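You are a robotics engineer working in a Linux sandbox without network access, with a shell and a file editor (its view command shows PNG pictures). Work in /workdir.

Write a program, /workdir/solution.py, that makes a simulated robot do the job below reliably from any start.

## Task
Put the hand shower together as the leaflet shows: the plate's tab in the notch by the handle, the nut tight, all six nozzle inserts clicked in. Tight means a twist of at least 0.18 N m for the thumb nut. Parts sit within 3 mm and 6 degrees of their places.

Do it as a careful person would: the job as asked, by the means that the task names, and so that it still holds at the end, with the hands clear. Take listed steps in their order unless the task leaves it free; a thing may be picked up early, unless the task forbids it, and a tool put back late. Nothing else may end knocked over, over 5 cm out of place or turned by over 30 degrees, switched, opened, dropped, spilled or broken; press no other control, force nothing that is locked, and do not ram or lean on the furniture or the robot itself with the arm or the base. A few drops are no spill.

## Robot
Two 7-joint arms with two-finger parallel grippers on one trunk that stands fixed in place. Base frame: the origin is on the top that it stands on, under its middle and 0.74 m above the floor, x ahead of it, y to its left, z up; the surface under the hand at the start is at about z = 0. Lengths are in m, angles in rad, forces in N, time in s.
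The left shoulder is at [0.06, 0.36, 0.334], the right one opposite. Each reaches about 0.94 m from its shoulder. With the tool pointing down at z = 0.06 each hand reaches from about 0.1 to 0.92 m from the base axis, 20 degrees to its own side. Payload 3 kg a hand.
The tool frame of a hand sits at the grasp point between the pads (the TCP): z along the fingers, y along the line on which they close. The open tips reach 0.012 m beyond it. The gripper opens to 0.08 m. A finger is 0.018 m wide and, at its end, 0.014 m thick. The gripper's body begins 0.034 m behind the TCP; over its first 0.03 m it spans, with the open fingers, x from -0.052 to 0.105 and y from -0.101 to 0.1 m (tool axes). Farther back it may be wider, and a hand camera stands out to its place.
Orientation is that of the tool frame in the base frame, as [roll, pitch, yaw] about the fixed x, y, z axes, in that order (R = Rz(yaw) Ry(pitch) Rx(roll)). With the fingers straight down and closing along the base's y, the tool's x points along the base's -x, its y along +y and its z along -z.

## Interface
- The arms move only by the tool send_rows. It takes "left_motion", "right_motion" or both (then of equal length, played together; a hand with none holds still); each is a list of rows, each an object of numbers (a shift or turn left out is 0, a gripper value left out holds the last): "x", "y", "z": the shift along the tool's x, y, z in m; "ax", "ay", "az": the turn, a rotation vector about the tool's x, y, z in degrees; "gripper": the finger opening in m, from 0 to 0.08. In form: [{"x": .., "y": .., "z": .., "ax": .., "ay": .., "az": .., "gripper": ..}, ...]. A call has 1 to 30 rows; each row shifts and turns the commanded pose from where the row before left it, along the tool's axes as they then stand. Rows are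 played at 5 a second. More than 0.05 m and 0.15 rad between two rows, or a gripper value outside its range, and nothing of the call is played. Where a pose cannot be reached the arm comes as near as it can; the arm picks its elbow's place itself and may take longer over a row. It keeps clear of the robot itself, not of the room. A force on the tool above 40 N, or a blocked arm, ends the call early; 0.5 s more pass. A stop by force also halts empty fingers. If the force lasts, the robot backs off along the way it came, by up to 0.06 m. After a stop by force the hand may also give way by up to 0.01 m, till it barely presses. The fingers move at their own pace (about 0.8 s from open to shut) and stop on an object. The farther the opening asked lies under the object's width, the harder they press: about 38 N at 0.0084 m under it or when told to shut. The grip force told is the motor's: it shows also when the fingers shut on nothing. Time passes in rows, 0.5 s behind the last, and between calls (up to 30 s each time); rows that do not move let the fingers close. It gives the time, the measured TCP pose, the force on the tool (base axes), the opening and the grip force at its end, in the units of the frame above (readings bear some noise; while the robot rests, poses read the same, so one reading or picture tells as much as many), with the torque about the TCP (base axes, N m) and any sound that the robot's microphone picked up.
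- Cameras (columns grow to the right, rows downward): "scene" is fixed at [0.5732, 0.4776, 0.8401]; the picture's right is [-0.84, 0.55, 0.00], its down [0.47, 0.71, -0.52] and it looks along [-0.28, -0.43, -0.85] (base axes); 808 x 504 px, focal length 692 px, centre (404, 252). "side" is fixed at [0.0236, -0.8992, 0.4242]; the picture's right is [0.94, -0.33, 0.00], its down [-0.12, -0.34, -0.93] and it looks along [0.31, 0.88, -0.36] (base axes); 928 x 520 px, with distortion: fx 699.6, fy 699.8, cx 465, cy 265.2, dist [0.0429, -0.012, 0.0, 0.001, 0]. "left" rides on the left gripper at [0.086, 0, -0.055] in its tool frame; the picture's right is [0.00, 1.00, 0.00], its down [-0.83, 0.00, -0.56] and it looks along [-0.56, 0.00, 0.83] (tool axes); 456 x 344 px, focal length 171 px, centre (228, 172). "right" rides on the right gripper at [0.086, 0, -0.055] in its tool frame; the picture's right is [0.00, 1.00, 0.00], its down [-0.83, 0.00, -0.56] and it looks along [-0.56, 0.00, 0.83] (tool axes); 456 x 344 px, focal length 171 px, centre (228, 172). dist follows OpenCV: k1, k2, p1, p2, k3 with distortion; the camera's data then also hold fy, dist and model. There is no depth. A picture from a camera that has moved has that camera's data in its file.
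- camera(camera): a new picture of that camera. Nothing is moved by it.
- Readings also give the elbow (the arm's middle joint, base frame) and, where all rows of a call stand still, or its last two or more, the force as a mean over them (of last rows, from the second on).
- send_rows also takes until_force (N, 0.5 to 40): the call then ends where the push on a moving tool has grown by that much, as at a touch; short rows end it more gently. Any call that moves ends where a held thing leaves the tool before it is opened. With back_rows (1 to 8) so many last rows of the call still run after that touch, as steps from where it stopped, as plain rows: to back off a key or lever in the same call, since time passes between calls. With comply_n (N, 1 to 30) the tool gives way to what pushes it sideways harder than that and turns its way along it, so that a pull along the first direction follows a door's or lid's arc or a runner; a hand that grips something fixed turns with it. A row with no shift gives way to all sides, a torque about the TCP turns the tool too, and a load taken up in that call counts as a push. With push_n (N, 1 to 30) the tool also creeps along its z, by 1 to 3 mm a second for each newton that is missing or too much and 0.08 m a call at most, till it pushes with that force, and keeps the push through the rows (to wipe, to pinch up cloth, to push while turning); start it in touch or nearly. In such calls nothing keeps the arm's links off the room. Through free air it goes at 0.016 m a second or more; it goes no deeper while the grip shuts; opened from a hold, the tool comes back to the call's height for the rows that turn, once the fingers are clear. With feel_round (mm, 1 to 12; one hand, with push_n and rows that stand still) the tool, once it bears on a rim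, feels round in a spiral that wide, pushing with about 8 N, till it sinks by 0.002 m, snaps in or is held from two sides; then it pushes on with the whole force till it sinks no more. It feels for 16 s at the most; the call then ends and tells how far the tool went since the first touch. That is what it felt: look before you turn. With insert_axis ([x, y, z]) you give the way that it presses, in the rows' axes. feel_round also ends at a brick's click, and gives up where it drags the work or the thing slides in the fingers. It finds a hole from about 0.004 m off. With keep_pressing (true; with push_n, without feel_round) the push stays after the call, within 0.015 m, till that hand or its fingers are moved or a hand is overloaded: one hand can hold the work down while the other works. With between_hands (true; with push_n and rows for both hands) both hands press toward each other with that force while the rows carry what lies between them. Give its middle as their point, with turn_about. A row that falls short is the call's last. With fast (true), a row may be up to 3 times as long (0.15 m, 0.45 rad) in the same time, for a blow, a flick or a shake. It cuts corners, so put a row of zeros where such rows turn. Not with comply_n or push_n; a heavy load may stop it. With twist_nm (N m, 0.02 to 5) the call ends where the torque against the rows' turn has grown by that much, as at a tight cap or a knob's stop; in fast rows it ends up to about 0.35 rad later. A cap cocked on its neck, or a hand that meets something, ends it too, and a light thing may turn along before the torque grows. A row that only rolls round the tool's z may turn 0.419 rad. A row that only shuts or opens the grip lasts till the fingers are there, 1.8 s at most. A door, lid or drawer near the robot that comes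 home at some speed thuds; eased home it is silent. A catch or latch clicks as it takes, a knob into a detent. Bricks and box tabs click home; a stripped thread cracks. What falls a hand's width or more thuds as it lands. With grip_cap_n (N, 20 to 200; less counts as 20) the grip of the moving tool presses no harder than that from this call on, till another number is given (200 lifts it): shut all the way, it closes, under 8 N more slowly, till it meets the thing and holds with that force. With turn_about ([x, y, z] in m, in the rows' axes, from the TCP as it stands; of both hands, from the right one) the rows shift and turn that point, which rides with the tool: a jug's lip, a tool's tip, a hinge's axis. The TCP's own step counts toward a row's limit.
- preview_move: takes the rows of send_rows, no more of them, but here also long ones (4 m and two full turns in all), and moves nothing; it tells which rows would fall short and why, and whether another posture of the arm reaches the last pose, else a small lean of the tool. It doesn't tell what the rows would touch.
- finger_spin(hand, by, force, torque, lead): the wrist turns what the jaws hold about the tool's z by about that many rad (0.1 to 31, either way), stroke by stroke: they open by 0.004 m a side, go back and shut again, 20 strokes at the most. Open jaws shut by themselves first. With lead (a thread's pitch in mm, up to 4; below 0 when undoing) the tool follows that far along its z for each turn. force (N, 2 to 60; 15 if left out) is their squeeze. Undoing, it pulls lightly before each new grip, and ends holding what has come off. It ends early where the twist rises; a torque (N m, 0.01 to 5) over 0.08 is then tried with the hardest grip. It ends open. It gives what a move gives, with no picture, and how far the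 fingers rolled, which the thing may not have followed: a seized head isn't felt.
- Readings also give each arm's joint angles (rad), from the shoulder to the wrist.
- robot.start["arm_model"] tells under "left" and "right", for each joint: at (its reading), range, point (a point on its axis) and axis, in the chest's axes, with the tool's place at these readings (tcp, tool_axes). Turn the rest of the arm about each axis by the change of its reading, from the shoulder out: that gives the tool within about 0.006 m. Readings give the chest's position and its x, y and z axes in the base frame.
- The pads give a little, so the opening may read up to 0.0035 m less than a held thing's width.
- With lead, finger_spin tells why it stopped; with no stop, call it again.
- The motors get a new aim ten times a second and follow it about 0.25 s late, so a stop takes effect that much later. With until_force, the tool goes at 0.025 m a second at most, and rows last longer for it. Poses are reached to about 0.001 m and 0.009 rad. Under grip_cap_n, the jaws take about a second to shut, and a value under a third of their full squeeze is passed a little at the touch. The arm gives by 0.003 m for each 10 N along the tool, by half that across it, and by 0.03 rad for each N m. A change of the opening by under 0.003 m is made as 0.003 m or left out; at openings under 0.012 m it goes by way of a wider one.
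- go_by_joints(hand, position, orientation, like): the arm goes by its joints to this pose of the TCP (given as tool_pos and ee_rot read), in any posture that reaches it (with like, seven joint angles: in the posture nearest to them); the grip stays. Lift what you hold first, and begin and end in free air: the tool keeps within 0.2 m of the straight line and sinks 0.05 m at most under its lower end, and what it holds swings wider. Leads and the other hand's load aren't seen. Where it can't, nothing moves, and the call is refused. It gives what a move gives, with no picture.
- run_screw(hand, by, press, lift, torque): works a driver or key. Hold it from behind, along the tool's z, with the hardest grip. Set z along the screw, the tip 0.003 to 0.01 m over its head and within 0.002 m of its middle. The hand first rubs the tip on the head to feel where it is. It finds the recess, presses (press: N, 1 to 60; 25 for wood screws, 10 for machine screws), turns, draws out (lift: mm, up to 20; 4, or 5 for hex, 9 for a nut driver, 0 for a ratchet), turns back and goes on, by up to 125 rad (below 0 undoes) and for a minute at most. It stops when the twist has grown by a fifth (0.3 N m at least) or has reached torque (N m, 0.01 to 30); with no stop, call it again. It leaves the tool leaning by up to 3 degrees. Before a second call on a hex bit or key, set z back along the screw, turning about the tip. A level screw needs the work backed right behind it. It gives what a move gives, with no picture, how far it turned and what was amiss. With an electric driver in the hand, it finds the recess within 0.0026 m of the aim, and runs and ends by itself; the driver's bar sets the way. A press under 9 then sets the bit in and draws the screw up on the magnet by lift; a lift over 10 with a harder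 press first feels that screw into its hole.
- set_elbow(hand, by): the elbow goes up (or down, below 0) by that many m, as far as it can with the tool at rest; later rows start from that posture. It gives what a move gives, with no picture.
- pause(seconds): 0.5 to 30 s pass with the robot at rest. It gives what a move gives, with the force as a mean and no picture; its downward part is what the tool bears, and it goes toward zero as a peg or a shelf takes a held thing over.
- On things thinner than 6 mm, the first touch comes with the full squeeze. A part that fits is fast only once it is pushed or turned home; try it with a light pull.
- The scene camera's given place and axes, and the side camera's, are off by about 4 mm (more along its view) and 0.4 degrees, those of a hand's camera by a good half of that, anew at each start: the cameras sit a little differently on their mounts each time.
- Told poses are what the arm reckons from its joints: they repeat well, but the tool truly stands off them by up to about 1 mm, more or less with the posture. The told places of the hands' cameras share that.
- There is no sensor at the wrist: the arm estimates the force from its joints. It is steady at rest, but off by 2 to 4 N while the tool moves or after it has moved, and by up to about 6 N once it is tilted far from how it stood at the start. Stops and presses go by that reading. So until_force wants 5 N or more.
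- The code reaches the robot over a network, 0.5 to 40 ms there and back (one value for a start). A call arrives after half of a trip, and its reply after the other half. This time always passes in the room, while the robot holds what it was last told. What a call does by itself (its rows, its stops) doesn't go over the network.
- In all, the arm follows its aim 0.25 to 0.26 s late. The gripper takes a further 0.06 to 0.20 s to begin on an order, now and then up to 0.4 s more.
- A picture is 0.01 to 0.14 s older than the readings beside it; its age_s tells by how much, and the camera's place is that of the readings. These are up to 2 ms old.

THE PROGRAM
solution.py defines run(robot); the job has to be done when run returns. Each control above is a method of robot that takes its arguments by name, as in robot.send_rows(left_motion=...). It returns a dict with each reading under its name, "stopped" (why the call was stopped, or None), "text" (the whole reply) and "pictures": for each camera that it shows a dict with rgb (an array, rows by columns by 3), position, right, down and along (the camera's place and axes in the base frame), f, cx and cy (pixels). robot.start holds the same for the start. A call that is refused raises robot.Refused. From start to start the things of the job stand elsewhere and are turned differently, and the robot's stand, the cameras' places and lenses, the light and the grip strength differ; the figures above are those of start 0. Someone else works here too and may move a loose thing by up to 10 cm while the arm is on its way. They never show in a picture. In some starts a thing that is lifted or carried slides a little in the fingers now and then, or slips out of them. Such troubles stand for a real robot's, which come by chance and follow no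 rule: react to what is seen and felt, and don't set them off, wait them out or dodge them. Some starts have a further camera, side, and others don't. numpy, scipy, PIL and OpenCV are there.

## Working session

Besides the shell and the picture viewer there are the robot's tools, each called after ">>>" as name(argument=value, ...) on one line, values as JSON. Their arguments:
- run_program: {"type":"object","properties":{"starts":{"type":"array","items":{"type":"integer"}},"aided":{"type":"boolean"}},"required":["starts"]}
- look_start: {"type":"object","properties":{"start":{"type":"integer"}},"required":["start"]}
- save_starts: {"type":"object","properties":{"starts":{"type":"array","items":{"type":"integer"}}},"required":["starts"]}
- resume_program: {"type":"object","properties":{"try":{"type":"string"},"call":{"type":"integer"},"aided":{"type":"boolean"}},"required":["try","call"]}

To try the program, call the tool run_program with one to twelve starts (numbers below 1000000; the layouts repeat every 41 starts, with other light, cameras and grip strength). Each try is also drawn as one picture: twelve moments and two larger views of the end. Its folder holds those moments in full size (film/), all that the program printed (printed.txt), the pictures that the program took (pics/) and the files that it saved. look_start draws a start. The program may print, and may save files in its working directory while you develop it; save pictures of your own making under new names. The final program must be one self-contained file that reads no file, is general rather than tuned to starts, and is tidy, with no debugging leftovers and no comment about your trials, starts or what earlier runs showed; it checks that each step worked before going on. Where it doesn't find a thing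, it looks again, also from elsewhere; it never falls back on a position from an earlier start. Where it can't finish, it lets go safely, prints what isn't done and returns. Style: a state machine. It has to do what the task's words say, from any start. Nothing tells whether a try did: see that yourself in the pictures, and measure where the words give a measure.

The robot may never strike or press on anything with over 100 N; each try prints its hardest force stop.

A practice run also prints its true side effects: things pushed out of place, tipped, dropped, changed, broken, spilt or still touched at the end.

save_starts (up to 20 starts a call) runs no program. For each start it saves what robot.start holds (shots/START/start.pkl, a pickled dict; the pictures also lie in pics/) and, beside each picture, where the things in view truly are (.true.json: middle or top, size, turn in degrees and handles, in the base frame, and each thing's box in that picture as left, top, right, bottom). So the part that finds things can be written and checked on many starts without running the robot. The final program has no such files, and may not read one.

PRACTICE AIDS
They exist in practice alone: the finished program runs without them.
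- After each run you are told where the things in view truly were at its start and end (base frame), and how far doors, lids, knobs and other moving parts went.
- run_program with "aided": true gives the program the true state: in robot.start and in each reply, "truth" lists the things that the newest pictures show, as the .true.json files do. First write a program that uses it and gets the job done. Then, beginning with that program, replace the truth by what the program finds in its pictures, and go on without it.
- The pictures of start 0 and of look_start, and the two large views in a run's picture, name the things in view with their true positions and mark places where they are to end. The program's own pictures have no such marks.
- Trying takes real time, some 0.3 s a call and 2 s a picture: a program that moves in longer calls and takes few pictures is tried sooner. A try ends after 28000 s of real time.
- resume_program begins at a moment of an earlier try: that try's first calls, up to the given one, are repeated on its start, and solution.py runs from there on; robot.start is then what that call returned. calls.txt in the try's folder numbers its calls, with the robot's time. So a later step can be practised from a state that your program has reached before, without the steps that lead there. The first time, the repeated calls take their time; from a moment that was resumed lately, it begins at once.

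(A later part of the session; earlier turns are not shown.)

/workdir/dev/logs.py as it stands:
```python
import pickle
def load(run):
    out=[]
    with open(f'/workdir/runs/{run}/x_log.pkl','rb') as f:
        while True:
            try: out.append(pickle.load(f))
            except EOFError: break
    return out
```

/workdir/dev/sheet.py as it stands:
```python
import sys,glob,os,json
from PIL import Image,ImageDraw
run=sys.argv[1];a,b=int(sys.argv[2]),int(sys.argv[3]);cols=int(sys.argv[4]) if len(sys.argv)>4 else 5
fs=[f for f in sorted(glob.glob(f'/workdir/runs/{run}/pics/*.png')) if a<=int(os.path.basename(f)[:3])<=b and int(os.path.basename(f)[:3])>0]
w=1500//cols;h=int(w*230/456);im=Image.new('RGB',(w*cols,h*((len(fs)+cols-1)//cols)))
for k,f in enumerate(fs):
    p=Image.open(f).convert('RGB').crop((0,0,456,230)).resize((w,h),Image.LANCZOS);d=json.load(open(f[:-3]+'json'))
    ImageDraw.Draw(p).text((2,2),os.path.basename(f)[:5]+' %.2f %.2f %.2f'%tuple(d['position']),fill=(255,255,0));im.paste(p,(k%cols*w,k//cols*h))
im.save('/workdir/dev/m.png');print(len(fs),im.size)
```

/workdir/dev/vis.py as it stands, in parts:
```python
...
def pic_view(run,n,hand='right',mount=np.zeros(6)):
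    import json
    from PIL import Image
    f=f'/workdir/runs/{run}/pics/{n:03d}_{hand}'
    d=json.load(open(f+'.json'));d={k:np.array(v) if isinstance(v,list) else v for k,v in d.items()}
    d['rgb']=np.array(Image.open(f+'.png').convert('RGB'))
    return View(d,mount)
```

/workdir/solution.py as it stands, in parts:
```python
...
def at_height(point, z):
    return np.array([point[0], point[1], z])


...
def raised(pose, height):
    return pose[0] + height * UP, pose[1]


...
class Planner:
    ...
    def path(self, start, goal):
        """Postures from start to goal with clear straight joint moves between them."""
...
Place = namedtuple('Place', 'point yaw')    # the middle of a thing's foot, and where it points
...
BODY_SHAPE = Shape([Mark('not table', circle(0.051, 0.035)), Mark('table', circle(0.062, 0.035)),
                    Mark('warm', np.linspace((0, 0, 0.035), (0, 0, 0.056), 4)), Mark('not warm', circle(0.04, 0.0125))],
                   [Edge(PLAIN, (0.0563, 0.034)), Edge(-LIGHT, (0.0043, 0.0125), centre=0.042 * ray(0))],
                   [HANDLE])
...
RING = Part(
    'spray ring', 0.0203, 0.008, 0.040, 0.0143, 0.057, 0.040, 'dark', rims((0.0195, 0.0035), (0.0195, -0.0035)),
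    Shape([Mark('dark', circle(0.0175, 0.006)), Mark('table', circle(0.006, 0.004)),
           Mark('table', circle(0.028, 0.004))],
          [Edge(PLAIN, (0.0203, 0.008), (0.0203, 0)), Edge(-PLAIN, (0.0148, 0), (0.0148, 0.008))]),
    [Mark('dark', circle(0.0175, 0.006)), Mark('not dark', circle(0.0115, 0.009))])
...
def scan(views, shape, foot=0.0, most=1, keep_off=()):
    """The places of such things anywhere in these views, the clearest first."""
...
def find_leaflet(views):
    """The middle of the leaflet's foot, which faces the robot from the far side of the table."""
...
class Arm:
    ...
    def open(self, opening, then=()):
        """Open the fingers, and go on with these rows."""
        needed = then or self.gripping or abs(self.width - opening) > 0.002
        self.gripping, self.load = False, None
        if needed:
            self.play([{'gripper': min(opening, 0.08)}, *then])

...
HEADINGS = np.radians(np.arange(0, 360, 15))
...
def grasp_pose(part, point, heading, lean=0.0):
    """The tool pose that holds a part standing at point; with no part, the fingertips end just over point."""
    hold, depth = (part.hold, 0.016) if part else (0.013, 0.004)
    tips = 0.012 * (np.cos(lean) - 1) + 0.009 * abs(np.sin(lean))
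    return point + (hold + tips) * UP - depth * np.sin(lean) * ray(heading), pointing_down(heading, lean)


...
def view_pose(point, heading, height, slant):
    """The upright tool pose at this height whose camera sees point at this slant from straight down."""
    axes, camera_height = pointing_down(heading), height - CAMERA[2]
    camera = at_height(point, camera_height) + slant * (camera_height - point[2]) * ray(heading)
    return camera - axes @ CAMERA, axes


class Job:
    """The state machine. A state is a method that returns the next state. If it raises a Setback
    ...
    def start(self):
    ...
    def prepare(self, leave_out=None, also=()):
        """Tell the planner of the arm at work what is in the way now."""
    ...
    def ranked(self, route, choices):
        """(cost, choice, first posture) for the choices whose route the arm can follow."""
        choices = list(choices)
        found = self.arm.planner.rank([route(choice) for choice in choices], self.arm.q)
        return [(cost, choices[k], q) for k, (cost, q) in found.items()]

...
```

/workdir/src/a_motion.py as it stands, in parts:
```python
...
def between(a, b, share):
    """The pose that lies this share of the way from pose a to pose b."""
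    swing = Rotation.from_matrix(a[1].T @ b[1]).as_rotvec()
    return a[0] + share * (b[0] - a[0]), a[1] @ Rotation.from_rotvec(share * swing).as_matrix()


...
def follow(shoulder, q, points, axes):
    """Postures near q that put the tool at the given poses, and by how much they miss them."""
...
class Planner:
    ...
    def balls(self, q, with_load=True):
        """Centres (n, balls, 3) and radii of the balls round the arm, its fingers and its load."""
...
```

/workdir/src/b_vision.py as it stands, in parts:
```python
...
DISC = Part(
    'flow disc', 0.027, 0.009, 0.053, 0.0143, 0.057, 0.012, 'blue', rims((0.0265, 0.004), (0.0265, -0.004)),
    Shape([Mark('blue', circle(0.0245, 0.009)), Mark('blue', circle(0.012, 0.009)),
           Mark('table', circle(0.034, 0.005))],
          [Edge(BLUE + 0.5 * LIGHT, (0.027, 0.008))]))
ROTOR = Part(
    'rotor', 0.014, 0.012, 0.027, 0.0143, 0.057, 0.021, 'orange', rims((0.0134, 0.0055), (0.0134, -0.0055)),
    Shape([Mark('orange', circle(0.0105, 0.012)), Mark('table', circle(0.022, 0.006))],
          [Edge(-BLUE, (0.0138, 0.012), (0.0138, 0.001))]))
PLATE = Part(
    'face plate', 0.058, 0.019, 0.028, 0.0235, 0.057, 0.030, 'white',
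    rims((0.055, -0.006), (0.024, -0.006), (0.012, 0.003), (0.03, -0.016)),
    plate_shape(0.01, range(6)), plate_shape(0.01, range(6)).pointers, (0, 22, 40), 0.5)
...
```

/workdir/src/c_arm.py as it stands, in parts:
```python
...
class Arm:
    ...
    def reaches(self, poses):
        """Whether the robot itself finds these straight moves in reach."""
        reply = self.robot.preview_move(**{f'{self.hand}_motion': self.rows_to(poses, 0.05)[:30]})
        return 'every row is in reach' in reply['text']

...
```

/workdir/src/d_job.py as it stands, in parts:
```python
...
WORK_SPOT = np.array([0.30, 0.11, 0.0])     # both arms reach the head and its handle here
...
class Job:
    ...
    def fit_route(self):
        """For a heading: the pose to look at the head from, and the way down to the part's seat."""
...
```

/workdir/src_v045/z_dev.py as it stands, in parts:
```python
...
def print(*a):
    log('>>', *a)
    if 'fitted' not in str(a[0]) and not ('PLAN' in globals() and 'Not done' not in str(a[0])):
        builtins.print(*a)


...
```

>>> run_program(starts=[103,112,113,114,115,116,117,118,119,120,121,122], aided=false)

```text
start 103: the program ran to its end; ended at 609 s after 479 calls; force stops 0; side effects: none; picture: runs/046_start103/film.png
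truly, at the start (base frame, m): shower body middle [0.228, -0.238, 0.028], turned -84.0 degrees; flow disc middle [0.123, -0.022, 0.005], turned -78.0 degrees; rotor middle [0.182, 0.131, 0.006], turned -124.0 degrees; face plate middle [0.35, 0.065, 0.01], turned -65.0 degrees; spray ring middle [0.276, 0.228, 0.004], turned -127.0 degrees; nozzle insert middle [0.349, -0.325, 0.015], turned -90.0 degrees; nozzle insert middle [0.349, -0.38, 0.015], turned -90.0 degrees; nozzle insert middle [0.349, -0.435, 0.015], turned -90.0 degrees; nozzle insert middle [0.401, -0.325, 0.015], turned -90.0 degrees; nozzle insert middle [0.401, -0.38, 0.015], turned -90.0 degrees; nozzle insert middle [0.401, -0.435, 0.015], turned -90.0 degrees; thumb nut middle [0.171, -0.459, 0.006], turned -79.0 degrees; leaflet middle [0.555, -0.091, 0.133], turned -87.0 degrees
truly, at the end (base frame, m): shower body middle [0.286, 0.043, 0.028], turned -105.0 degrees; face plate middle [0.304, 0.11, 0.04], turned -105.0 degrees; spray ring middle [0.305, 0.113, 0.044], turned 123.0 degrees; nozzle insert middle [0.295, 0.151, 0.041], turned 104.0 degrees; nozzle insert middle [0.342, 0.104, 0.041], turned -105.0 degrees; nozzle insert middle [0.278, 0.087, 0.041], turned 134.0 degrees; nozzle insert middle [0.268, 0.124, 0.041], turned 28.0 degrees; nozzle insert middle [0.332, 0.141, 0.041], turned 30.0 degrees; nozzle insert middle [0.315, 0.077, 0.041], turned -39.0 degrees; thumb nut middle [0.305, 0.114, 0.055], turned -167.0 degrees
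flow disc fitted
rotor fitted
face plate fitted
spray ring fitted
thumb nut fitted
nozzle insert fitted
nozzle insert fitted
nozzle insert fitted
nozzle insert fitted
nozzle insert fitted
nozzle insert fitted
The hand shower is put together.

start 112: the program ran to its end; ended at 602 s after 476 calls; force stops 0; side effects: none; picture: runs/046_start112/film.png
truly, at the start (base frame, m): shower body middle [0.197, -0.095, 0.028], turned -84.0 degrees; flow disc middle [0.209, 0.144, 0.005], turned -97.0 degrees; rotor middle [0.077, 0.098, 0.006], turned -117.0 degrees; face plate middle [0.364, 0.154, 0.01], turned -31.0 degrees; spray ring middle [0.207, 0.264, 0.004], turned -117.0 degrees; nozzle insert middle [0.349, -0.225, 0.015], turned -90.0 degrees; nozzle insert middle [0.349, -0.28, 0.015], turned -90.0 degrees; nozzle insert middle [0.349, -0.335, 0.015], turned -90.0 degrees; nozzle insert middle [0.401, -0.225, 0.015], turned -90.0 degrees; nozzle insert middle [0.401, -0.28, 0.015], turned -90.0 degrees; nozzle insert middle [0.401, -0.335, 0.015], turned -90.0 degrees; thumb nut middle [0.257, -0.306, 0.006], turned -70.0 degrees; leaflet middle [0.595, -0.089, 0.133], turned -90.0 degrees
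truly, at the end (base frame, m): shower body middle [0.262, 0.047, 0.028], turned -120.0 degrees; flow disc middle [0.3, 0.11, 0.017], turned -45.0 degrees; rotor middle [0.3, 0.11, 0.027], turned -170.0 degrees; face plate middle [0.298, 0.107, 0.04], turned -120.0 degrees; spray ring middle [0.301, 0.111, 0.044], turned -129.0 degrees; nozzle insert middle [0.333, 0.129, 0.041], turned -136.0 degrees; nozzle insert middle [0.3, 0.072, 0.041], turned 100.0 degrees; nozzle insert middle [0.267, 0.129, 0.041], turned -135.0 degrees; nozzle insert middle [0.3, 0.148, 0.041], turned -12.0 degrees; nozzle insert middle [0.333, 0.091, 0.041], turned 3.0 degrees; nozzle insert middle [0.267, 0.091, 0.041], turned -15.0 degrees; thumb nut middle [0.299, 0.11, 0.055], turned 105.0 degrees
flow disc fitted
rotor fitted
face plate fitted
set_down: the spray ring left the fingers
the spray ring is not in its place
spray ring fitted
thumb nut fitted
nozzle insert fitted
nozzle insert fitted
nozzle insert fitted
nozzle insert fitted
nozzle insert fitted
nozzle insert fitted
The hand shower is put together.

start 113: the program ran to its end; ended at 576 s after 444 calls; force stops 0; side effects: none; picture: runs/046_start113/film.png
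truly, at the start (base frame, m): shower body middle [0.207, -0.247, 0.028], turned -90.0 degrees; flow disc middle [0.148, -0.025, 0.005], turned -104.0 degrees; rotor middle [0.232, 0.023, 0.006], turned -83.0 degrees; face plate middle [0.334, -0.001, 0.01], turned -82.0 degrees; spray ring middle [0.333, 0.142, 0.004], turned -118.0 degrees; nozzle insert middle [0.349, -0.375, 0.015], turned -90.0 degrees; nozzle insert middle [0.349, -0.43, 0.015], turned -90.0 degrees; nozzle insert middle [0.349, -0.485, 0.015], turned -90.0 degrees; nozzle insert middle [0.401, -0.375, 0.015], turned -90.0 degrees; nozzle insert middle [0.401, -0.43, 0.015], turned -90.0 degrees; nozzle insert middle [0.401, -0.485, 0.015], turned -90.0 degrees; thumb nut middle [0.13, -0.454, 0.006], turned -122.0 degrees; leaflet middle [0.568, -0.159, 0.133], turned -90.0 degrees
truly, at the end (base frame, m): shower body middle [0.276, 0.052, 0.028], turned -106.0 degrees; rotor middle [0.297, 0.123, 0.027], turned -142.0 degrees; face plate middle [0.296, 0.12, 0.04], turned -105.0 degrees; spray ring middle [0.297, 0.122, 0.044], turned 172.0 degrees; nozzle insert middle [0.306, 0.086, 0.041], turned 91.0 degrees; nozzle insert middle [0.26, 0.133, 0.041], turned -105.0 degrees; nozzle insert middle [0.324, 0.15, 0.041], turned -73.0 degrees; nozzle insert middle [0.333, 0.113, 0.041], turned 59.0 degrees; nozzle insert middle [0.27, 0.096, 0.041], turned -78.0 degrees; nozzle insert middle [0.287, 0.16, 0.041], turned -10.0 degrees; thumb nut middle [0.296, 0.123, 0.055], turned -148.0 degrees
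flow disc fitted
rotor fitted
face plate fitted
spray ring fitted
thumb nut fitted
nozzle insert fitted
nozzle insert fitted
nozzle insert fitted
nozzle insert fitted
nozzle insert fitted
nozzle insert fitted
The hand shower is put together.

start 114: the program ran to its end; ended at 564 s after 444 calls; force stops 0; side effects: none; picture: runs/046_start114/film.png
truly, at the start (base frame, m): shower body middle [0.215, -0.296, 0.028], turned -86.0 degrees; flow disc middle [0.184, -0.052, 0.005], turned -103.0 degrees; rotor middle [0.094, -0.029, 0.006], turned -91.0 degrees; face plate middle [0.354, -0.061, 0.01], turned -47.0 degrees; spray ring middle [0.157, 0.137, 0.004], turned -70.0 degrees; nozzle insert middle [0.349, -0.425, 0.015], turned -90.0 degrees; nozzle insert middle [0.349, -0.48, 0.015], turned -90.0 degrees; nozzle insert middle [0.349, -0.535, 0.015], turned -90.0 degrees; nozzle insert middle [0.401, -0.425, 0.015], turned -90.0 degrees; nozzle insert middle [0.401, -0.48, 0.015], turned -90.0 degrees; nozzle insert middle [0.401, -0.535, 0.015], turned -90.0 degrees; thumb nut middle [0.137, -0.482, 0.006], turned -87.0 degrees; leaflet middle [0.581, -0.12, 0.133], turned -86.0 degrees
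truly, at the end (base frame, m): shower body middle [0.283, 0.042, 0.028], turned -107.0 degrees; flow disc middle [0.304, 0.112, 0.017], turned -170.0 degrees; rotor middle [0.304, 0.112, 0.027], turned -173.0 degrees; face plate middle [0.303, 0.109, 0.04], turned -106.0 degrees; spray ring middle [0.304, 0.113, 0.044], turned -175.0 degrees; nozzle insert middle [0.267, 0.123, 0.041], turned -106.0 degrees; nozzle insert middle [0.331, 0.139, 0.041], turned -76.0 degrees; nozzle insert middle [0.313, 0.076, 0.041], turned -17.0 degrees; nozzle insert middle [0.277, 0.086, 0.041], turned -91.0 degrees; nozzle insert middle [0.295, 0.149, 0.041], turned 15.0 degrees; nozzle insert middle [0.341, 0.102, 0.041], turned 59.0 degrees; thumb nut middle [0.304, 0.112, 0.055], turned -128.0 degrees
flow disc fitted
rotor fitted
face plate fitted
spray ring fitted
thumb nut fitted
nozzle insert fitted
nozzle insert fitted
nozzle insert fitted
nozzle insert fitted
nozzle insert fitted
nozzle insert fitted
The hand shower is put together.

start 115: the program ran to its end; ended at 533 s after 414 calls; force stops 0; side effects: none; picture: runs/046_start115/film.png
truly, at the start (base frame, m): shower body middle [0.229, -0.266, 0.028], turned -91.0 degrees; flow disc middle [0.186, -0.044, 0.005], turned -70.0 degrees; rotor middle [0.274, -0.042, 0.006], turned -75.0 degrees; face plate middle [0.378, -0.048, 0.01], turned -81.0 degrees; spray ring middle [0.221, 0.075, 0.004], turned -54.0 degrees; nozzle insert middle [0.349, -0.425, 0.015], turned -90.0 degrees; nozzle insert middle [0.349, -0.48, 0.015], turned -90.0 degrees; nozzle insert middle [0.349, -0.535, 0.015], turned -90.0 degrees; nozzle insert middle [0.401, -0.425, 0.015], turned -90.0 degrees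; nozzle insert middle [0.401, -0.48, 0.015], turned -90.0 degrees; nozzle insert middle [0.401, -0.535, 0.015], turned -90.0 degrees; thumb nut middle [0.227, -0.524, 0.006], turned -107.0 degrees; leaflet middle [0.592, -0.263, 0.133], turned -86.0 degrees
truly, at the end (base frame, m): shower body middle [0.286, 0.039, 0.028], turned -104.0 degrees; flow disc middle [0.304, 0.111, 0.017], turned -130.0 degrees; rotor middle [0.304, 0.111, 0.027], turned -135.0 degrees; face plate middle [0.303, 0.107, 0.04], turned -105.0 degrees; spray ring middle [0.304, 0.111, 0.044], turned -114.0 degrees; nozzle insert middle [0.314, 0.074, 0.041], turned 104.0 degrees; nozzle insert middle [0.294, 0.147, 0.041], turned 2.0 degrees; nozzle insert middle [0.341, 0.101, 0.041], turned 60.0 degrees; nozzle insert middle [0.277, 0.084, 0.041], turned -89.0 degrees; nozzle insert middle [0.267, 0.12, 0.041], turned 41.0 degrees; nozzle insert middle [0.331, 0.138, 0.041], turned -59.0 degrees; thumb nut middle [0.304, 0.11, 0.055], turned -176.0 degrees
flow disc fitted
rotor fitted
face plate fitted
spray ring fitted
thumb nut fitted
nozzle insert fitted
nozzle insert fitted
nozzle insert fitted
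nozzle insert fitted
nozzle insert fitted
nozzle insert fitted
The hand shower is put together.

start 116: the program ran to its end; ended at 183 s after 185 calls; force stops 0; side effects: none; picture: runs/046_start116/film.png
truly, at the start (base frame, m): shower body middle [0.225, -0.304, 0.028], turned -78.0 degrees; flow disc middle [0.166, -0.107, 0.005], turned -88.0 degrees; rotor middle [0.094, 0.079, 0.006], turned -105.0 degrees; face plate middle [0.355, -0.053, 0.01], turned -60.0 degrees; spray ring middle [0.347, 0.068, 0.004], turned -84.0 degrees; nozzle insert middle [0.349, -0.375, 0.015], turned -90.0 degrees; nozzle insert middle [0.349, -0.43, 0.015], turned -90.0 degrees; nozzle insert middle [0.349, -0.485, 0.015], turned -90.0 degrees; nozzle insert middle [0.401, -0.375, 0.015], turned -90.0 degrees; nozzle insert middle [0.401, -0.43, 0.015], turned -90.0 degrees; nozzle insert middle [0.401, -0.485, 0.015], turned -90.0 degrees; thumb nut middle [0.265, -0.533, 0.006], turned -64.0 degrees; leaflet middle [0.558, -0.065, 0.133], turned -88.0 degrees
truly, at the end (base frame, m): shower body middle [0.225, -0.304, 0.028], turned -77.0 degrees; flow disc middle [0.208, -0.234, 0.017], turned -148.0 degrees; rotor middle [0.208, -0.233, 0.027], turned 45.0 degrees; face plate middle [0.209, -0.237, 0.04], turned -77.0 degrees; spray ring middle [0.208, -0.234, 0.044], turned 6.0 degrees; nozzle insert middle [0.349, -0.375, 0.015], turned -90.0 degrees; nozzle insert middle [0.349, -0.43, 0.015], turned -90.0 degrees; nozzle insert middle [0.349, -0.485, 0.015], turned -90.0 degrees; nozzle insert middle [0.401, -0.375, 0.015], turned -90.0 degrees; nozzle insert middle [0.401, -0.43, 0.015], turned -90.0 degrees; nozzle insert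 middle [0.401, -0.485, 0.015], turned -90.0 degrees; thumb nut middle [0.265, -0.533, 0.006], turned -64.0 degrees
flow disc fitted
rotor fitted
face plate fitted
spray ring fitted
slide_body: the left arm finds no way there
slide_body: the left arm finds no way there
slide_body: the left arm finds no way there
slide_body: the left arm finds no way there
slide_body: the left arm finds no way there
slide_body: the left arm finds no way there
slide_body: the left arm finds no way there
slide_body: the left arm finds no way there
slide_body: the left arm finds no way there
slide_body: the left arm finds no way there
slide_body: the left arm finds no way there
slide_body: the left arm finds no way there
slide_body: the left arm finds no way there
slide_body: the left arm finds no way there
slide_body: the left arm finds no way there
slide_body: the left arm finds no way there
Not done: thumb nut, nozzle insert, nozzle insert, nozzle insert, nozzle insert, nozzle insert, nozzle insert

start 117: the program ran to its end; ended at 677 s after 541 calls; force stops 0; side effects: none; picture: runs/046_start117/film.png
truly, at the start (base frame, m): shower body middle [0.24, -0.282, 0.028], turned -80.0 degrees; flow disc middle [0.09, -0.178, 0.005], turned -110.0 degrees; rotor middle [0.181, -0.019, 0.006], turned -53.0 degrees; face plate middle [0.352, -0.028, 0.01], turned -92.0 degrees; spray ring middle [0.223, 0.154, 0.004], turned -53.0 degrees; nozzle insert middle [0.349, -0.425, 0.015], turned -90.0 degrees; nozzle insert middle [0.349, -0.48, 0.015], turned -90.0 degrees; nozzle insert middle [0.349, -0.535, 0.015], turned -90.0 degrees; nozzle insert middle [0.401, -0.425, 0.015], turned -90.0 degrees; nozzle insert middle [0.401, -0.48, 0.015], turned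 -90.0 degrees; nozzle insert middle [0.401, -0.535, 0.015], turned -90.0 degrees; thumb nut middle [0.153, -0.499, 0.006], turned -57.0 degrees; leaflet middle [0.565, -0.233, 0.133], turned -86.0 degrees
truly, at the end (base frame, m): shower body middle [0.288, 0.043, 0.028], turned -105.0 degrees; flow disc middle [0.307, 0.113, 0.017], turned -17.0 degrees; rotor middle [0.307, 0.113, 0.027], turned -35.0 degrees; face plate middle [0.306, 0.11, 0.04], turned -105.0 degrees; spray ring middle [0.307, 0.114, 0.044], turned -81.0 degrees; nozzle insert middle [0.271, 0.123, 0.041], turned -89.0 degrees; nozzle insert middle [0.334, 0.14, 0.041], turned -79.0 degrees; nozzle insert middle [0.317, 0.077, 0.041], turned 14.0 degrees; nozzle insert middle [0.28, 0.087, 0.041], turned -78.0 degrees; nozzle insert middle [0.297, 0.15, 0.041], turned 15.0 degrees; nozzle insert middle [0.344, 0.104, 0.041], turned 61.0 degrees; thumb nut middle [0.307, 0.113, 0.055], turned -125.0 degrees
the left arm fell short
flow disc fitted
rotor fitted
face plate fitted
put_on_stud: the spray ring left the fingers
the spray ring is not in its place
put_on_stud: the spray ring left the fingers
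the spray ring is not in its place
spray ring fitted
thumb nut fitted
nozzle insert fitted
nozzle insert fitted
nozzle insert fitted
nozzle insert fitted
nozzle insert fitted
nozzle insert fitted
The hand shower is put together.

start 118: the program ran to its end; ended at 559 s after 423 calls; force stops 0; side effects: none; picture: runs/046_start118/film.png
truly, at the start (base frame, m): shower body middle [0.221, -0.272, 0.028], turned -76.0 degrees; flow disc middle [0.138, -0.067, 0.005], turned -72.0 degrees; rotor middle [0.278, 0.02, 0.006], turned -106.0 degrees; face plate middle [0.381, -0.014, 0.01], turned -93.0 degrees; spray ring middle [0.278, 0.089, 0.004], turned -105.0 degrees; nozzle insert middle [0.349, -0.425, 0.015], turned -90.0 degrees; nozzle insert middle [0.349, -0.48, 0.015], turned -90.0 degrees; nozzle insert middle [0.349, -0.535, 0.015], turned -90.0 degrees; nozzle insert middle [0.401, -0.425, 0.015], turned -90.0 degrees; nozzle insert middle [0.401, -0.48, 0.015], turned -90.0 degrees; nozzle insert middle [0.401, -0.535, 0.015], turned -90.0 degrees; thumb nut middle [0.134, -0.469, 0.006], turned -114.0 degrees; leaflet middle [0.61, -0.149, 0.133], turned -87.0 degrees
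truly, at the end (base frame, m): shower body middle [0.283, 0.044, 0.028], turned -102.0 degrees; flow disc middle [0.298, 0.115, 0.017], turned 171.0 degrees; rotor middle [0.299, 0.115, 0.027], turned -178.0 degrees; face plate middle [0.298, 0.112, 0.04], turned -102.0 degrees; spray ring middle [0.299, 0.116, 0.044], turned 177.0 degrees; nozzle insert middle [0.31, 0.08, 0.041], turned 93.0 degrees; nozzle insert middle [0.287, 0.152, 0.041], turned 4.0 degrees; nozzle insert middle [0.336, 0.108, 0.041], turned 63.0 degrees; nozzle insert middle [0.273, 0.088, 0.041], turned -99.0 degrees; nozzle insert middle [0.261, 0.124, 0.041], turned 48.0 degrees; nozzle insert middle [0.324, 0.144, 0.041], turned -56.0 degrees; thumb nut middle [0.298, 0.115, 0.055], turned 164.0 degrees
flow disc fitted
rotor fitted
face plate fitted
spray ring fitted
thumb nut fitted
nozzle insert fitted
nozzle insert fitted
nozzle insert fitted
nozzle insert fitted
nozzle insert fitted
nozzle insert fitted
The hand shower is put together.

start 119: the program ran to its end; ended at 649 s after 477 calls; force stops 0; side effects: none; picture: runs/046_start119/film.png
truly, at the start (base frame, m): shower body middle [0.244, -0.297, 0.028], turned -84.0 degrees; flow disc middle [0.14, -0.106, 0.005], turned -92.0 degrees; rotor middle [0.209, -0.022, 0.006], turned -110.0 degrees; face plate middle [0.351, 0.044, 0.01], turned -74.0 degrees; spray ring middle [0.136, 0.186, 0.004], turned -67.0 degrees; nozzle insert middle [0.349, -0.375, 0.015], turned -90.0 degrees; nozzle insert middle [0.349, -0.43, 0.015], turned -90.0 degrees; nozzle insert middle [0.349, -0.485, 0.015], turned -90.0 degrees; nozzle insert middle [0.401, -0.375, 0.015], turned -90.0 degrees; nozzle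 insert middle [0.401, -0.43, 0.015], turned -90.0 degrees; nozzle insert middle [0.401, -0.485, 0.015], turned -90.0 degrees; thumb nut middle [0.142, -0.473, 0.006], turned -78.0 degrees; leaflet middle [0.56, -0.206, 0.133], turned -93.0 degrees
truly, at the end (base frame, m): shower body middle [0.289, 0.038, 0.028], turned -102.0 degrees; flow disc middle [0.304, 0.11, 0.017], turned 176.0 degrees; rotor middle [0.304, 0.11, 0.027], turned 174.0 degrees; face plate middle [0.303, 0.106, 0.04], turned -102.0 degrees; spray ring middle [0.304, 0.11, 0.044], turned -102.0 degrees; nozzle insert middle [0.341, 0.102, 0.041], turned -146.0 degrees; nozzle insert middle [0.279, 0.081, 0.041], turned 154.0 degrees; nozzle insert middle [0.292, 0.146, 0.041], turned 53.0 degrees; nozzle insert middle [0.329, 0.138, 0.041], turned -57.0 degrees; nozzle insert middle [0.316, 0.074, 0.041], turned -41.0 degrees; nozzle insert middle [0.267, 0.117, 0.041], turned 65.0 degrees; thumb nut middle [0.304, 0.11, 0.055], turned -72.0 degrees
flow disc fitted
rotor fitted
face plate fitted
spray ring fitted
thumb nut fitted
nozzle insert fitted
nozzle insert fitted
nozzle insert fitted
nozzle insert fitted
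nozzle insert fitted
nozzle insert fitted
The hand shower is put together.

start 120: the program ran to its end; ended at 1572 s after 1088 calls; force stops 0; side effects: none; picture: runs/046_start120/film.png
truly, at the start (base frame, m): shower body middle [0.223, -0.29, 0.028], turned -81.0 degrees; flow disc middle [0.166, -0.012, 0.005], turned -80.0 degrees; rotor middle [0.081, 0.048, 0.006], turned -101.0 degrees; face plate middle [0.347, 0.044, 0.01], turned -66.0 degrees; spray ring middle [0.231, 0.095, 0.004], turned -107.0 degrees; nozzle insert middle [0.349, -0.375, 0.015], turned -90.0 degrees; nozzle insert middle [0.349, -0.43, 0.015], turned -90.0 degrees; nozzle insert middle [0.349, -0.485, 0.015], turned -90.0 degrees; nozzle insert middle [0.401, -0.375, 0.015], turned -90.0 degrees; nozzle insert middle [0.401, -0.43, 0.015], turned -90.0 degrees; nozzle insert middle [0.401, -0.485, 0.015], turned -90.0 degrees; thumb nut middle [0.202, -0.495, 0.006], turned -82.0 degrees; leaflet middle [0.545, -0.073, 0.133], turned -93.0 degrees
truly, at the end (base frame, m): shower body middle [0.302, 0.035, 0.028], turned -103.0 degrees; face plate middle [0.318, 0.103, 0.042], turned -109.0 degrees; spray ring middle [0.319, 0.107, 0.046], turned -86.0 degrees; nozzle insert middle [0.326, 0.069, 0.044], turned 52.0 degrees; nozzle insert middle [0.349, -0.43, 0.015], turned -90.0 degrees; nozzle insert middle [0.349, -0.485, 0.015], turned -90.0 degrees; nozzle insert middle [0.361, -0.127, 0.01], turned 151.0 degrees; nozzle insert middle [0.401, -0.43, 0.015], turned -90.0 degrees; nozzle insert middle [0.401, -0.485, 0.015], turned -90.0 degrees; thumb nut middle [0.319, 0.106, 0.057], turned -22.0 degrees
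flow disc fitted
rotor fitted
face plate fitted
spray ring fitted
screw_down: the thumb nut jams
screw_down: the thumb nut jams
screw_down: the thumb nut jams
screw_down: the thumb nut jams
screw_down: the thumb nut jams
screw_down: the thumb nut jams
thumb nut fitted
put_in_hole: the nozzle insert does not go down
put_in_hole: the nozzle insert does not go down
the nozzle insert lay tilted by 60 degrees
the nozzle insert lay tilted by 60 degrees
the nozzle insert lay tilted by 180 degrees
the nozzle insert lay tilted by 61 degrees
the nozzle insert is not in its place
nozzle insert fitted
put_in_hole: the shower head has moved
put_in_hole: the shower head has moved
the nozzle insert lay tilted by 90 degrees
the nozzle insert lay tilted by 60 degrees
the nozzle insert lay tilted by 61 degrees
the nozzle insert lay tilted by 60 degrees
the nozzle insert lay tilted by 90 degrees
set_down_stray: the nozzle insert left the fingers
the nozzle insert is not in its place
the nozzle insert lay tilted by 61 degrees
the nozzle insert lay tilted by 60 degrees
the nozzle insert lay tilted by 180 degrees
the nozzle insert lay tilted by 60 degrees
the nozzle insert lay tilted by 60 degrees
the nozzle insert lay tilted by 92 degrees
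Not done: nozzle insert, nozzle insert, nozzle insert, nozzle insert, nozzle insert

start 121: the program ran to its end; ended at 580 s after 451 calls; force stops 0; side effects: none; picture: runs/046_start121/film.png
truly, at the start (base frame, m): shower body middle [0.231, -0.274, 0.028], turned -98.0 degrees; flow disc middle [0.163, -0.075, 0.005], turned -103.0 degrees; rotor middle [0.092, 0.046, 0.006], turned -58.0 degrees; face plate middle [0.347, -0.018, 0.01], turned -65.0 degrees; spray ring middle [0.199, 0.073, 0.004], turned -99.0 degrees; nozzle insert middle [0.349, -0.375, 0.015], turned -90.0 degrees; nozzle insert middle [0.349, -0.43, 0.015], turned -90.0 degrees; nozzle insert middle [0.349, -0.485, 0.015], turned -90.0 degrees; nozzle insert middle [0.401, -0.375, 0.015], turned -90.0 degrees; nozzle insert middle [0.401, -0.43, 0.015], turned -90.0 degrees; nozzle insert middle [0.401, -0.485, 0.015], turned -90.0 degrees; thumb nut middle [0.166, -0.458, 0.006], turned -76.0 degrees; leaflet middle [0.583, -0.095, 0.133], turned -80.0 degrees
truly, at the end (base frame, m): shower body middle [0.282, 0.041, 0.028], turned -106.0 degrees; rotor middle [0.302, 0.112, 0.027], turned -154.0 degrees; face plate middle [0.301, 0.108, 0.04], turned -106.0 degrees; spray ring middle [0.302, 0.112, 0.044], turned -144.0 degrees; nozzle insert middle [0.311, 0.075, 0.041], turned 59.0 degrees; nozzle insert middle [0.266, 0.123, 0.041], turned -107.0 degrees; nozzle insert middle [0.33, 0.138, 0.041], turned -77.0 degrees; nozzle insert middle [0.338, 0.101, 0.041], turned 44.0 degrees; nozzle insert middle [0.274, 0.086, 0.041], turned -91.0 degrees; nozzle insert middle [0.293, 0.149, 0.041], turned 2.0 degrees; thumb nut middle [0.302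, 0.112, 0.055], turned -100.0 degrees
flow disc fitted
rotor fitted
face plate fitted
spray ring fitted
thumb nut fitted
nozzle insert fitted
nozzle insert fitted
nozzle insert fitted
nozzle insert fitted
nozzle insert fitted
nozzle insert fitted
The hand shower is put together.

start 122: the program ran to its end; ended at 661 s after 487 calls; force stops 2, the hardest at 40 N; side effects: none; picture: runs/046_start122/film.png
truly, at the start (base frame, m): shower body middle [0.203, -0.268, 0.028], turned -85.0 degrees; flow disc middle [0.179, -0.07, 0.005], turned -69.0 degrees; rotor middle [0.124, 0.027, 0.006], turned -125.0 degrees; face plate middle [0.347, 0.031, 0.01], turned -85.0 degrees; spray ring middle [0.144, 0.136, 0.004], turned -128.0 degrees; nozzle insert middle [0.299, -0.375, 0.015], turned -90.0 degrees; nozzle insert middle [0.299, -0.43, 0.015], turned -90.0 degrees; nozzle insert middle [0.299, -0.485, 0.015], turned -90.0 degrees; nozzle insert middle [0.351, -0.375, 0.015], turned -90.0 degrees; nozzle insert middle [0.351, -0.43, 0.015], turned -90.0 degrees; nozzle insert middle [0.351, -0.485, 0.015], turned -90.0 degrees; thumb nut middle [0.145, -0.53, 0.006], turned -93.0 degrees; leaflet middle [0.536, -0.245, 0.133], turned -94.0 degrees
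truly, at the end (base frame, m): shower body middle [0.281, 0.035, 0.028], turned -106.0 degrees; flow disc middle [0.301, 0.105, 0.017], turned -120.0 degrees; rotor middle [0.301, 0.105, 0.027], turned 136.0 degrees; face plate middle [0.301, 0.102, 0.04], turned -106.0 degrees; spray ring middle [0.302, 0.106, 0.044], turned 127.0 degrees; nozzle insert middle [0.311, 0.069, 0.041], turned 72.0 degrees; nozzle insert middle [0.265, 0.116, 0.041], turned -92.0 degrees; nozzle insert middle [0.329, 0.132, 0.041], turned 60.0 degrees; nozzle insert middle [0.338, 0.095, 0.041], turned 105.0 degrees; nozzle insert middle [0.274, 0.079, 0.041], turned -168.0 degrees; nozzle insert middle [0.293, 0.142, 0.041], turned 2.0 degrees; thumb nut middle [0.301, 0.105, 0.055], turned 154.0 degrees
flow disc fitted
rotor fitted
face plate fitted
spray ring fitted
thumb nut fitted
nozzle insert fitted
nozzle insert fitted
put_in_hole: stopped (right hand): the force on the tool passed its limit at 40 N (the readings are from after the stop); the commanded pose is now the measured one
put_in_hole: stopped (right hand): the force on the tool passed its limit at 40 N (the readings are from after the stop); the commanded pose is now the measured one
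nozzle insert fitted
nozzle insert fitted
nozzle insert fitted
nozzle insert fitted
The hand shower is put together.
```

```bash
cd /workdir; python3 dev/sheet.py 046_start116 1 160 6; tail -42 runs/046_start116/calls.txt | tr '\n' ';' | cut -c1-1200
```

```text
18 (1500, 378)
129 152.2 s send_rows;130 153.1 s send_rows;131 154.0 s send_rows;132 155.1 s go_by_joints;133 155.1 s camera;134 155.9 s go_by_joints;135 156.0 s camera;136 156.9 s send_rows;137 157.9 s go_by_joints;138 157.9 s camera;139 158.8 s go_by_joints;140 158.8 s camera;141 160.3 s go_by_joints;142 160.3 s camera;143 161.9 s go_by_joints;144 161.9 s camera;145 163.2 s go_by_joints;146 163.2 s camera;147 164.2 s go_by_joints;148 164.2 s camera;149 165.2 s go_by_joints;150 165.2 s camera;151 166.5 s go_by_joints;152 166.5 s camera;153 167.4 s go_by_joints;154 167.5 s camera;155 168.4 s go_by_joints;156 168.4 s camera;157 169.7 s go_by_joints;158 169.7 s camera;159 171.8 s go_by_joints;160 173.2 s go_by_joints;161 173.2 s camera;162 174.6 s go_by_joints;163 175.8 s go_by_joints;164 175.8 s camera;165 177.0 s go_by_joints;166 177.0 s camera;167 178.3 s go_by_joints;168 178.4 s camera;169 181.1 s go_by_joints;170 182.7 s go_by_joints;
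```

View /workdir/dev/m.png

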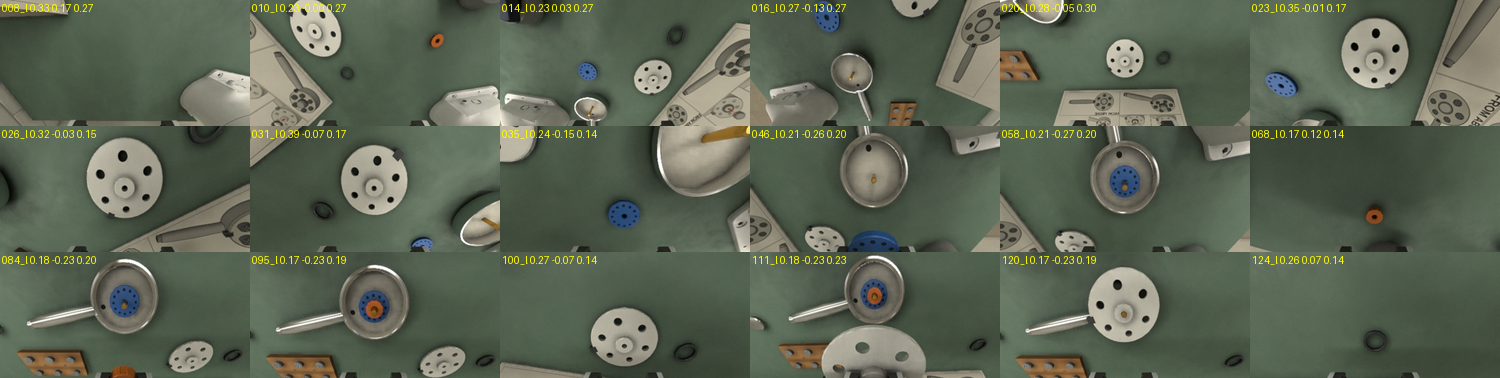

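>>> save_starts(starts=[116,120,122,117])

```text
shots/116: start.pkl, pics/000_scene.true.json, pics/000_right.true.json, pics/000_left.true.json, pics/000_side.true.json
shots/120: start.pkl, pics/000_scene.true.json, pics/000_right.true.json, pics/000_left.true.json, pics/000_side.true.json
shots/122: start.pkl, pics/000_scene.true.json, pics/000_right.true.json, pics/000_left.true.json, pics/000_side.true.json
shots/117: start.pkl, pics/000_scene.true.json, pics/000_right.true.json, pics/000_left.true.json, pics/000_side.true.json
```

```bash
cd /workdir; head -12 dev/vis.py; cat > /tmp/t2.py <<'E'
import sys;sys.path.insert(0,'/workdir/dev')
import pickle,types,vis
from vis import *
d=pickle.load(open('/workdir/shots/116/start.pkl','rb'))
views=[pic_view('046_start116',n,'left') for n in (8,10,14,16)]
lf=find_leaflet(views);print(lf, scan(views,BODY_SHAPE))
G={};exec(open('/workdir/solution.py').read(),G);globals().update({k:v for k,v in G.items() if not k.startswith('__')})
j=Job(types.SimpleNamespace(start=d));j.leaflet=Place(*lf);j.arm=j.left;j.head=Place(np.array([.208,-.234,0]),np.radians(-77))
print(j.left.planner.shoulder,j.right.planner.shoulder)
j.prepare(leave_out='head');j.left.planner.other_arm=(np.empty((0,3)),np.empty(0));j.left.planner.opening=.06
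for spot in [(.3,.11),(.31,.11),(.3,.1),(.32,.11),(.3,.05)]:
    spot=np.array([*spot,0])
    def route(heading):
        grip, end = (grasp_pose(RING, at_height(point, RING.seat), heading) for point in (j.head.point, spot))
        return [view_pose(j.head.point, heading, 0.14, 0.2), raised(grip, 0.04), grip, end, raised(end, 0.04)]
    print(spot,[int(round(np.degrees(h))) for c,h,q in j.ranked(route,HEADINGS)])
print('pick only',[int(round(np.degrees(h))) for c,h,q in j.ranked(lambda h:route(h)[:3],HEADINGS)])
E
python3 /tmp/t2.py
```

```text
import sys,time; sys.path.insert(0,'/workdir/dev')
import logs
exec(compile(''.join(open(f'/workdir/src/{f}.py').read() for f in ('a_motion','b_vision')),'sol','exec'))
from geo import save
np.set_printoptions(precision=2,suppress=True,linewidth=200)
HEAD_SHAPE=plate_shape(.04,range(6),HANDLE)
PARTS={p.name:p for p in(DISC,ROTOR,PLATE,RING,NUT,INSERT)}
def true_places(T,name):
    out=[]
    for t in T or []:
        if t['name']==name:
            yaw=np.radians(t['yaw']);back={'shower body':.073,'face plate':.0035}.get(name,0)
Place(point=array([ 0.46, -0.07,  0.  ]), yaw=np.float64(0.050000000000000044)) [Place(point=array([ 0.21, -0.23,  0.  ]), yaw=np.float64(-1.3632937439817057))]
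[0.06 0.36 0.33] [ 0.06 -0.36  0.33]
[0.3  0.11 0.  ] [75, 15, 60, 180, 0, 90, 165, 30, 45, 345, 270, 255]
[0.31 0.11 0.  ] [75, 15, 60, 180, 0, 90, 165, 30, 45, 345, 270, 255]
[0.3 0.1 0. ] [75, 15, 60, 180, 0, 90, 165, 30, 45, 345, 270, 255]
[0.32 0.11 0.  ] [75, 15, 60, 180, 0, 90, 165, 30, 45, 345, 270, 255]
[0.3  0.05 0.  ] [75, 15, 60, 180, 0, 90, 165, 30, 45, 345, 270, 255]
pick only [75, 15, 60, 180, 0, 90, 165, 30, 45, 345, 270, 255]
```

```bash
cd /workdir; cp solution.py sol_v046.py; cp -r src src_v046; cat > solution.py <<'E'
def run(robot):
    print({k: v for k, v in robot.start.items() if k.startswith(('left_', 'right_'))})
E
sed -n 1,12p runs/046_start116/calls.txt
```

```text
1 0.7 s send_rows
2 2.6 s send_rows
3 3.8 s send_rows
4 4.7 s send_rows
5 5.8 s go_by_joints
6 8.4 s go_by_joints
7 8.4 s camera
8 9.6 s go_by_joints
9 9.6 s camera
10 11.4 s go_by_joints
11 13.3 s go_by_joints
12 13.3 s camera
```

>>> resume_program(try="046_start116", call=134)

```text
start 116: the program ran to its end; ended at 152 s after 0 calls; force stops 0; side effects: none; picture: runs/048_start116/film.png
truly, at the start (base frame, m): shower body middle [0.225, -0.304, 0.028], turned -78.0 degrees; flow disc middle [0.166, -0.107, 0.005], turned -88.0 degrees; rotor middle [0.094, 0.079, 0.006], turned -105.0 degrees; face plate middle [0.355, -0.053, 0.01], turned -60.0 degrees; spray ring middle [0.347, 0.068, 0.004], turned -84.0 degrees; nozzle insert middle [0.349, -0.375, 0.015], turned -90.0 degrees; nozzle insert middle [0.349, -0.43, 0.015], turned -90.0 degrees; nozzle insert middle [0.349, -0.485, 0.015], turned -90.0 degrees; nozzle insert middle [0.401, -0.375, 0.015], turned -90.0 degrees; nozzle insert middle [0.401, -0.43, 0.015], turned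 -90.0 degrees; nozzle insert middle [0.401, -0.485, 0.015], turned -90.0 degrees; thumb nut middle [0.265, -0.533, 0.006], turned -64.0 degrees; leaflet middle [0.558, -0.065, 0.133], turned -88.0 degrees
truly, at the end (base frame, m): shower body middle [0.225, -0.305, 0.028], turned -76.0 degrees; flow disc middle [0.207, -0.234, 0.017], turned -147.0 degrees; rotor middle [0.208, -0.234, 0.027], turned 46.0 degrees; face plate middle [0.208, -0.238, 0.04], turned -76.0 degrees; spray ring middle [0.208, -0.236, 0.044], turned 6.0 degrees; nozzle insert middle [0.349, -0.375, 0.015], turned -90.0 degrees; nozzle insert middle [0.349, -0.43, 0.015], turned -90.0 degrees; nozzle insert middle [0.349, -0.485, 0.015], turned -90.0 degrees; nozzle insert middle [0.401, -0.375, 0.015], turned -90.0 degrees; nozzle insert middle [0.401, -0.43, 0.015], turned -90.0 degrees; nozzle insert middle [0.401, -0.485, 0.015], turned -90.0 degrees; thumb nut middle [0.265, -0.533, 0.006], turned -64.0 degrees; leaflet middle [0.558, -0.065, 0.133], turned -88.0 degrees
{'left_tool_pos': [0.2078, -0.1869, 0.14], 'left_ee_rot': [-3.138, -0.002, -1.573], 'left_force': [-1.1, -0.8, 0.1], 'left_wrist_torque': [-0.05, -0.21, -0.02], 'left_width': 0.0495, 'left_finger_force': 0.0, 'left_joint angles': [0.702, 0.41, 0.606, 2.15, -0.374, 0.681, -3.152], 'left_elbow': [0.1729, 0.2031, 0.597], 'right_tool_pos': [0.36, -0.5998, 0.3303], 'right_ee_rot': [-3.14, -0.002, 2.883], 'right_force': [-0.9, 0.2, -1.4], 'right_wrist_torque': [-0.11, 0.12, -0.06], 'right_width': 0.08, 'right_finger_force': 0.1, 'right_joint angles': [-0.611, -0.503, -0.059, 2.578, -0.035, 1.068, -0.386], 'right_elbow': [-0.0092, -0.3179, 0.6511]}
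```

```bash
cd /workdir; cp sol_v046.py solution.py; cat >> /tmp/t2.py <<'E'
print('----')
j.left.readings['left_joint angles']=[0.702, 0.41, 0.606, 2.15, -0.374, 0.681, -3.152]
j.left.readings['right_joint angles']=[-0.611, -0.503, -0.059, 2.578, -0.035, 1.068, -0.386]
j.left.readings['left_width']=.06;spot=WORK_SPOT
j.prepare(leave_out='head')
print([int(round(np.degrees(h))) for c,h,q in j.ranked(route,HEADINGS)])
for p in (DISC,ROTOR,PLATE,RING): print(p.name,scan(views,p.shape,0,3))
E
python3 /tmp/t2.py | sed -n '/----/,$p'
```

```text
----
[]
flow disc [Place(point=array([ 0.16, -0.11,  0.  ]), yaw=np.float64(-0.12386393078996966))]
rotor [Place(point=array([0.09, 0.08, 0.  ]), yaw=np.float64(0.3919699767413792))]
face plate [Place(point=array([ 0.35, -0.05,  0.  ]), yaw=np.float64(-1.0546658847586878))]
spray ring [Place(point=array([0.35, 0.07, 0.  ]), yaw=np.float64(0.12607996300430752))]
```

```bash
cd /workdir; cat >> /tmp/t2.py <<'E'
print('====')
j.to_fit=j.to_fit[3:]
print('fit route',[int(round(np.degrees(h))) for c,h,q in j.ranked(j.fit_route(),HEADINGS)])
for n in (1,2,3,4,5): print(n,[int(round(np.degrees(h))) for c,h,q in j.ranked(lambda h:route(h)[:n],HEADINGS)])
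P=j.left.planner
oa=P.other_arm;P.other_arm=(np.empty((0,3)),np.empty(0))
for c,h,q in j.ranked(route,HEADINGS):
    r=route(h);qq=q[None];out=[]
    for leg in range(1,5):
        for share in (1/3,2/3,1):
            p=between(r[leg-1],r[leg],share);qq,miss=follow(P.shoulder,qq,p[0][None],p[1][None])
            cs,rs=P.balls(qq);D=np.linalg.norm(cs[0][:,None]-oa[0],axis=2)-rs[:,None]-oa[1]-.018
            out.append(int(D.min()*1e3))
            if leg==2 and share==1:w=np.unravel_index(D.argmin(),D.shape)
    print(int(round(np.degrees(h))),out,w)
E
python3 /tmp/t2.py | sed -n '/====/,$p'
```

```text
====
fit route [270, 255, 180, 165]
1 [270, 285, 255, 240, 300, 180, 195, 165, 150, 135, 210, 225, 120]
2 []
3 []
4 []
5 []
15 [-30, -15, 0, 3, 8, 13, 109, 219, 310, 311, 313, 315] (np.int64(13), np.int64(1))
0 [-25, -13, 0, 3, 8, 13, 109, 219, 310, 311, 313, 310] (np.int64(13), np.int64(1))
75 [-21, -11, 0, 3, 8, 13, 109, 219, 317, 316, 314, 310] (np.int64(13), np.int64(1))
60 [-27, -14, 0, 3, 8, 13, 109, 217, 318, 316, 313, 309] (np.int64(13), np.int64(1))
30 [-32, -16, 0, 3, 8, 13, 109, 219, 318, 316, 315, 315] (np.int64(13), np.int64(1))
345 [-19, -10, 0, 3, 8, 13, 109, 219, 312, 312, 308, 303] (np.int64(13), np.int64(1))
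90 [-19, -8, 0, 3, 8, 13, 109, 219, 316, 315, 315, 315] (np.int64(13), np.int64(1))
270 [18, 8, 0, 3, 8, 13, 109, 219, 333, 332, 329, 323] (np.int64(13), np.int64(1))
45 [-31, -16, 0, 3, 8, 13, 109, 219, 308, 310, 313, 312] (np.int64(13), np.int64(1))
180 [13, 11, 0, 3, 8, 13, 109, 219, 314, 314, 314, 310] (np.int64(13), np.int64(1))
165 [7, 8, 0, 3, 8, 13, 109, 219, 316, 313, 308, 303] (np.int64(13), np.int64(1))
255 [23, 10, 0, 3, 8, 13, 109, 219, 333, 327, 321, 315] (np.int64(13), np.int64(1))
```

```bash
cd /workdir; python3 dev/sheet.py 046_start120 40 260 5; cat runs/046_start120/calls.txt | sed -n 85,150p | tr '\n' ';' | sed 's/send_rows/R/g; s/go_by_joints/J/g; s/preview_move/P/g'| cut -c1-1500
```

```text
44 (1500, 1359)
85 107.2 s J;86 107.2 s camera;87 108.1 s R;88 110.3 s J;89 110.3 s P;90 110.3 s camera;91 111.2 s R;92 111.9 s R;93 112.7 s R;94 114.8 s R;95 115.9 s R;96 117.8 s R;97 118.9 s R;98 120.7 s J;99 120.7 s P;100 120.7 s camera;101 122.1 s R;102 122.8 s R;103 123.5 s R;104 124.2 s R;105 126.7 s R;106 127.7 s R;107 128.6 s R;108 129.4 s J;109 129.5 s camera;110 130.6 s R;111 133.2 s J;112 133.2 s P;113 133.2 s camera;114 134.1 s R;115 136.2 s R;116 137.8 s R;117 139.6 s R;118 140.7 s R;119 143.1 s J;120 143.1 s P;121 143.1 s camera;122 144.3 s R;123 145.0 s R;124 145.7 s R;125 146.4 s R;126 148.4 s R;127 149.3 s R;128 150.2 s R;129 151.2 s J;130 151.3 s camera;131 152.1 s J;132 152.1 s camera;133 153.0 s R;134 153.9 s J;135 153.9 s P;136 153.9 s camera;137 155.1 s R;138 157.6 s R;139 159.2 s R;140 165.7 s R;141 168.8 s R;142 169.8 s R;143 170.7 s R;144 172.9 s J;145 174.8 s J;146 177.6 s J;147 177.6 s camera;148 179.7 s J;149 179.7 s camera;150 181.7 s J;
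```

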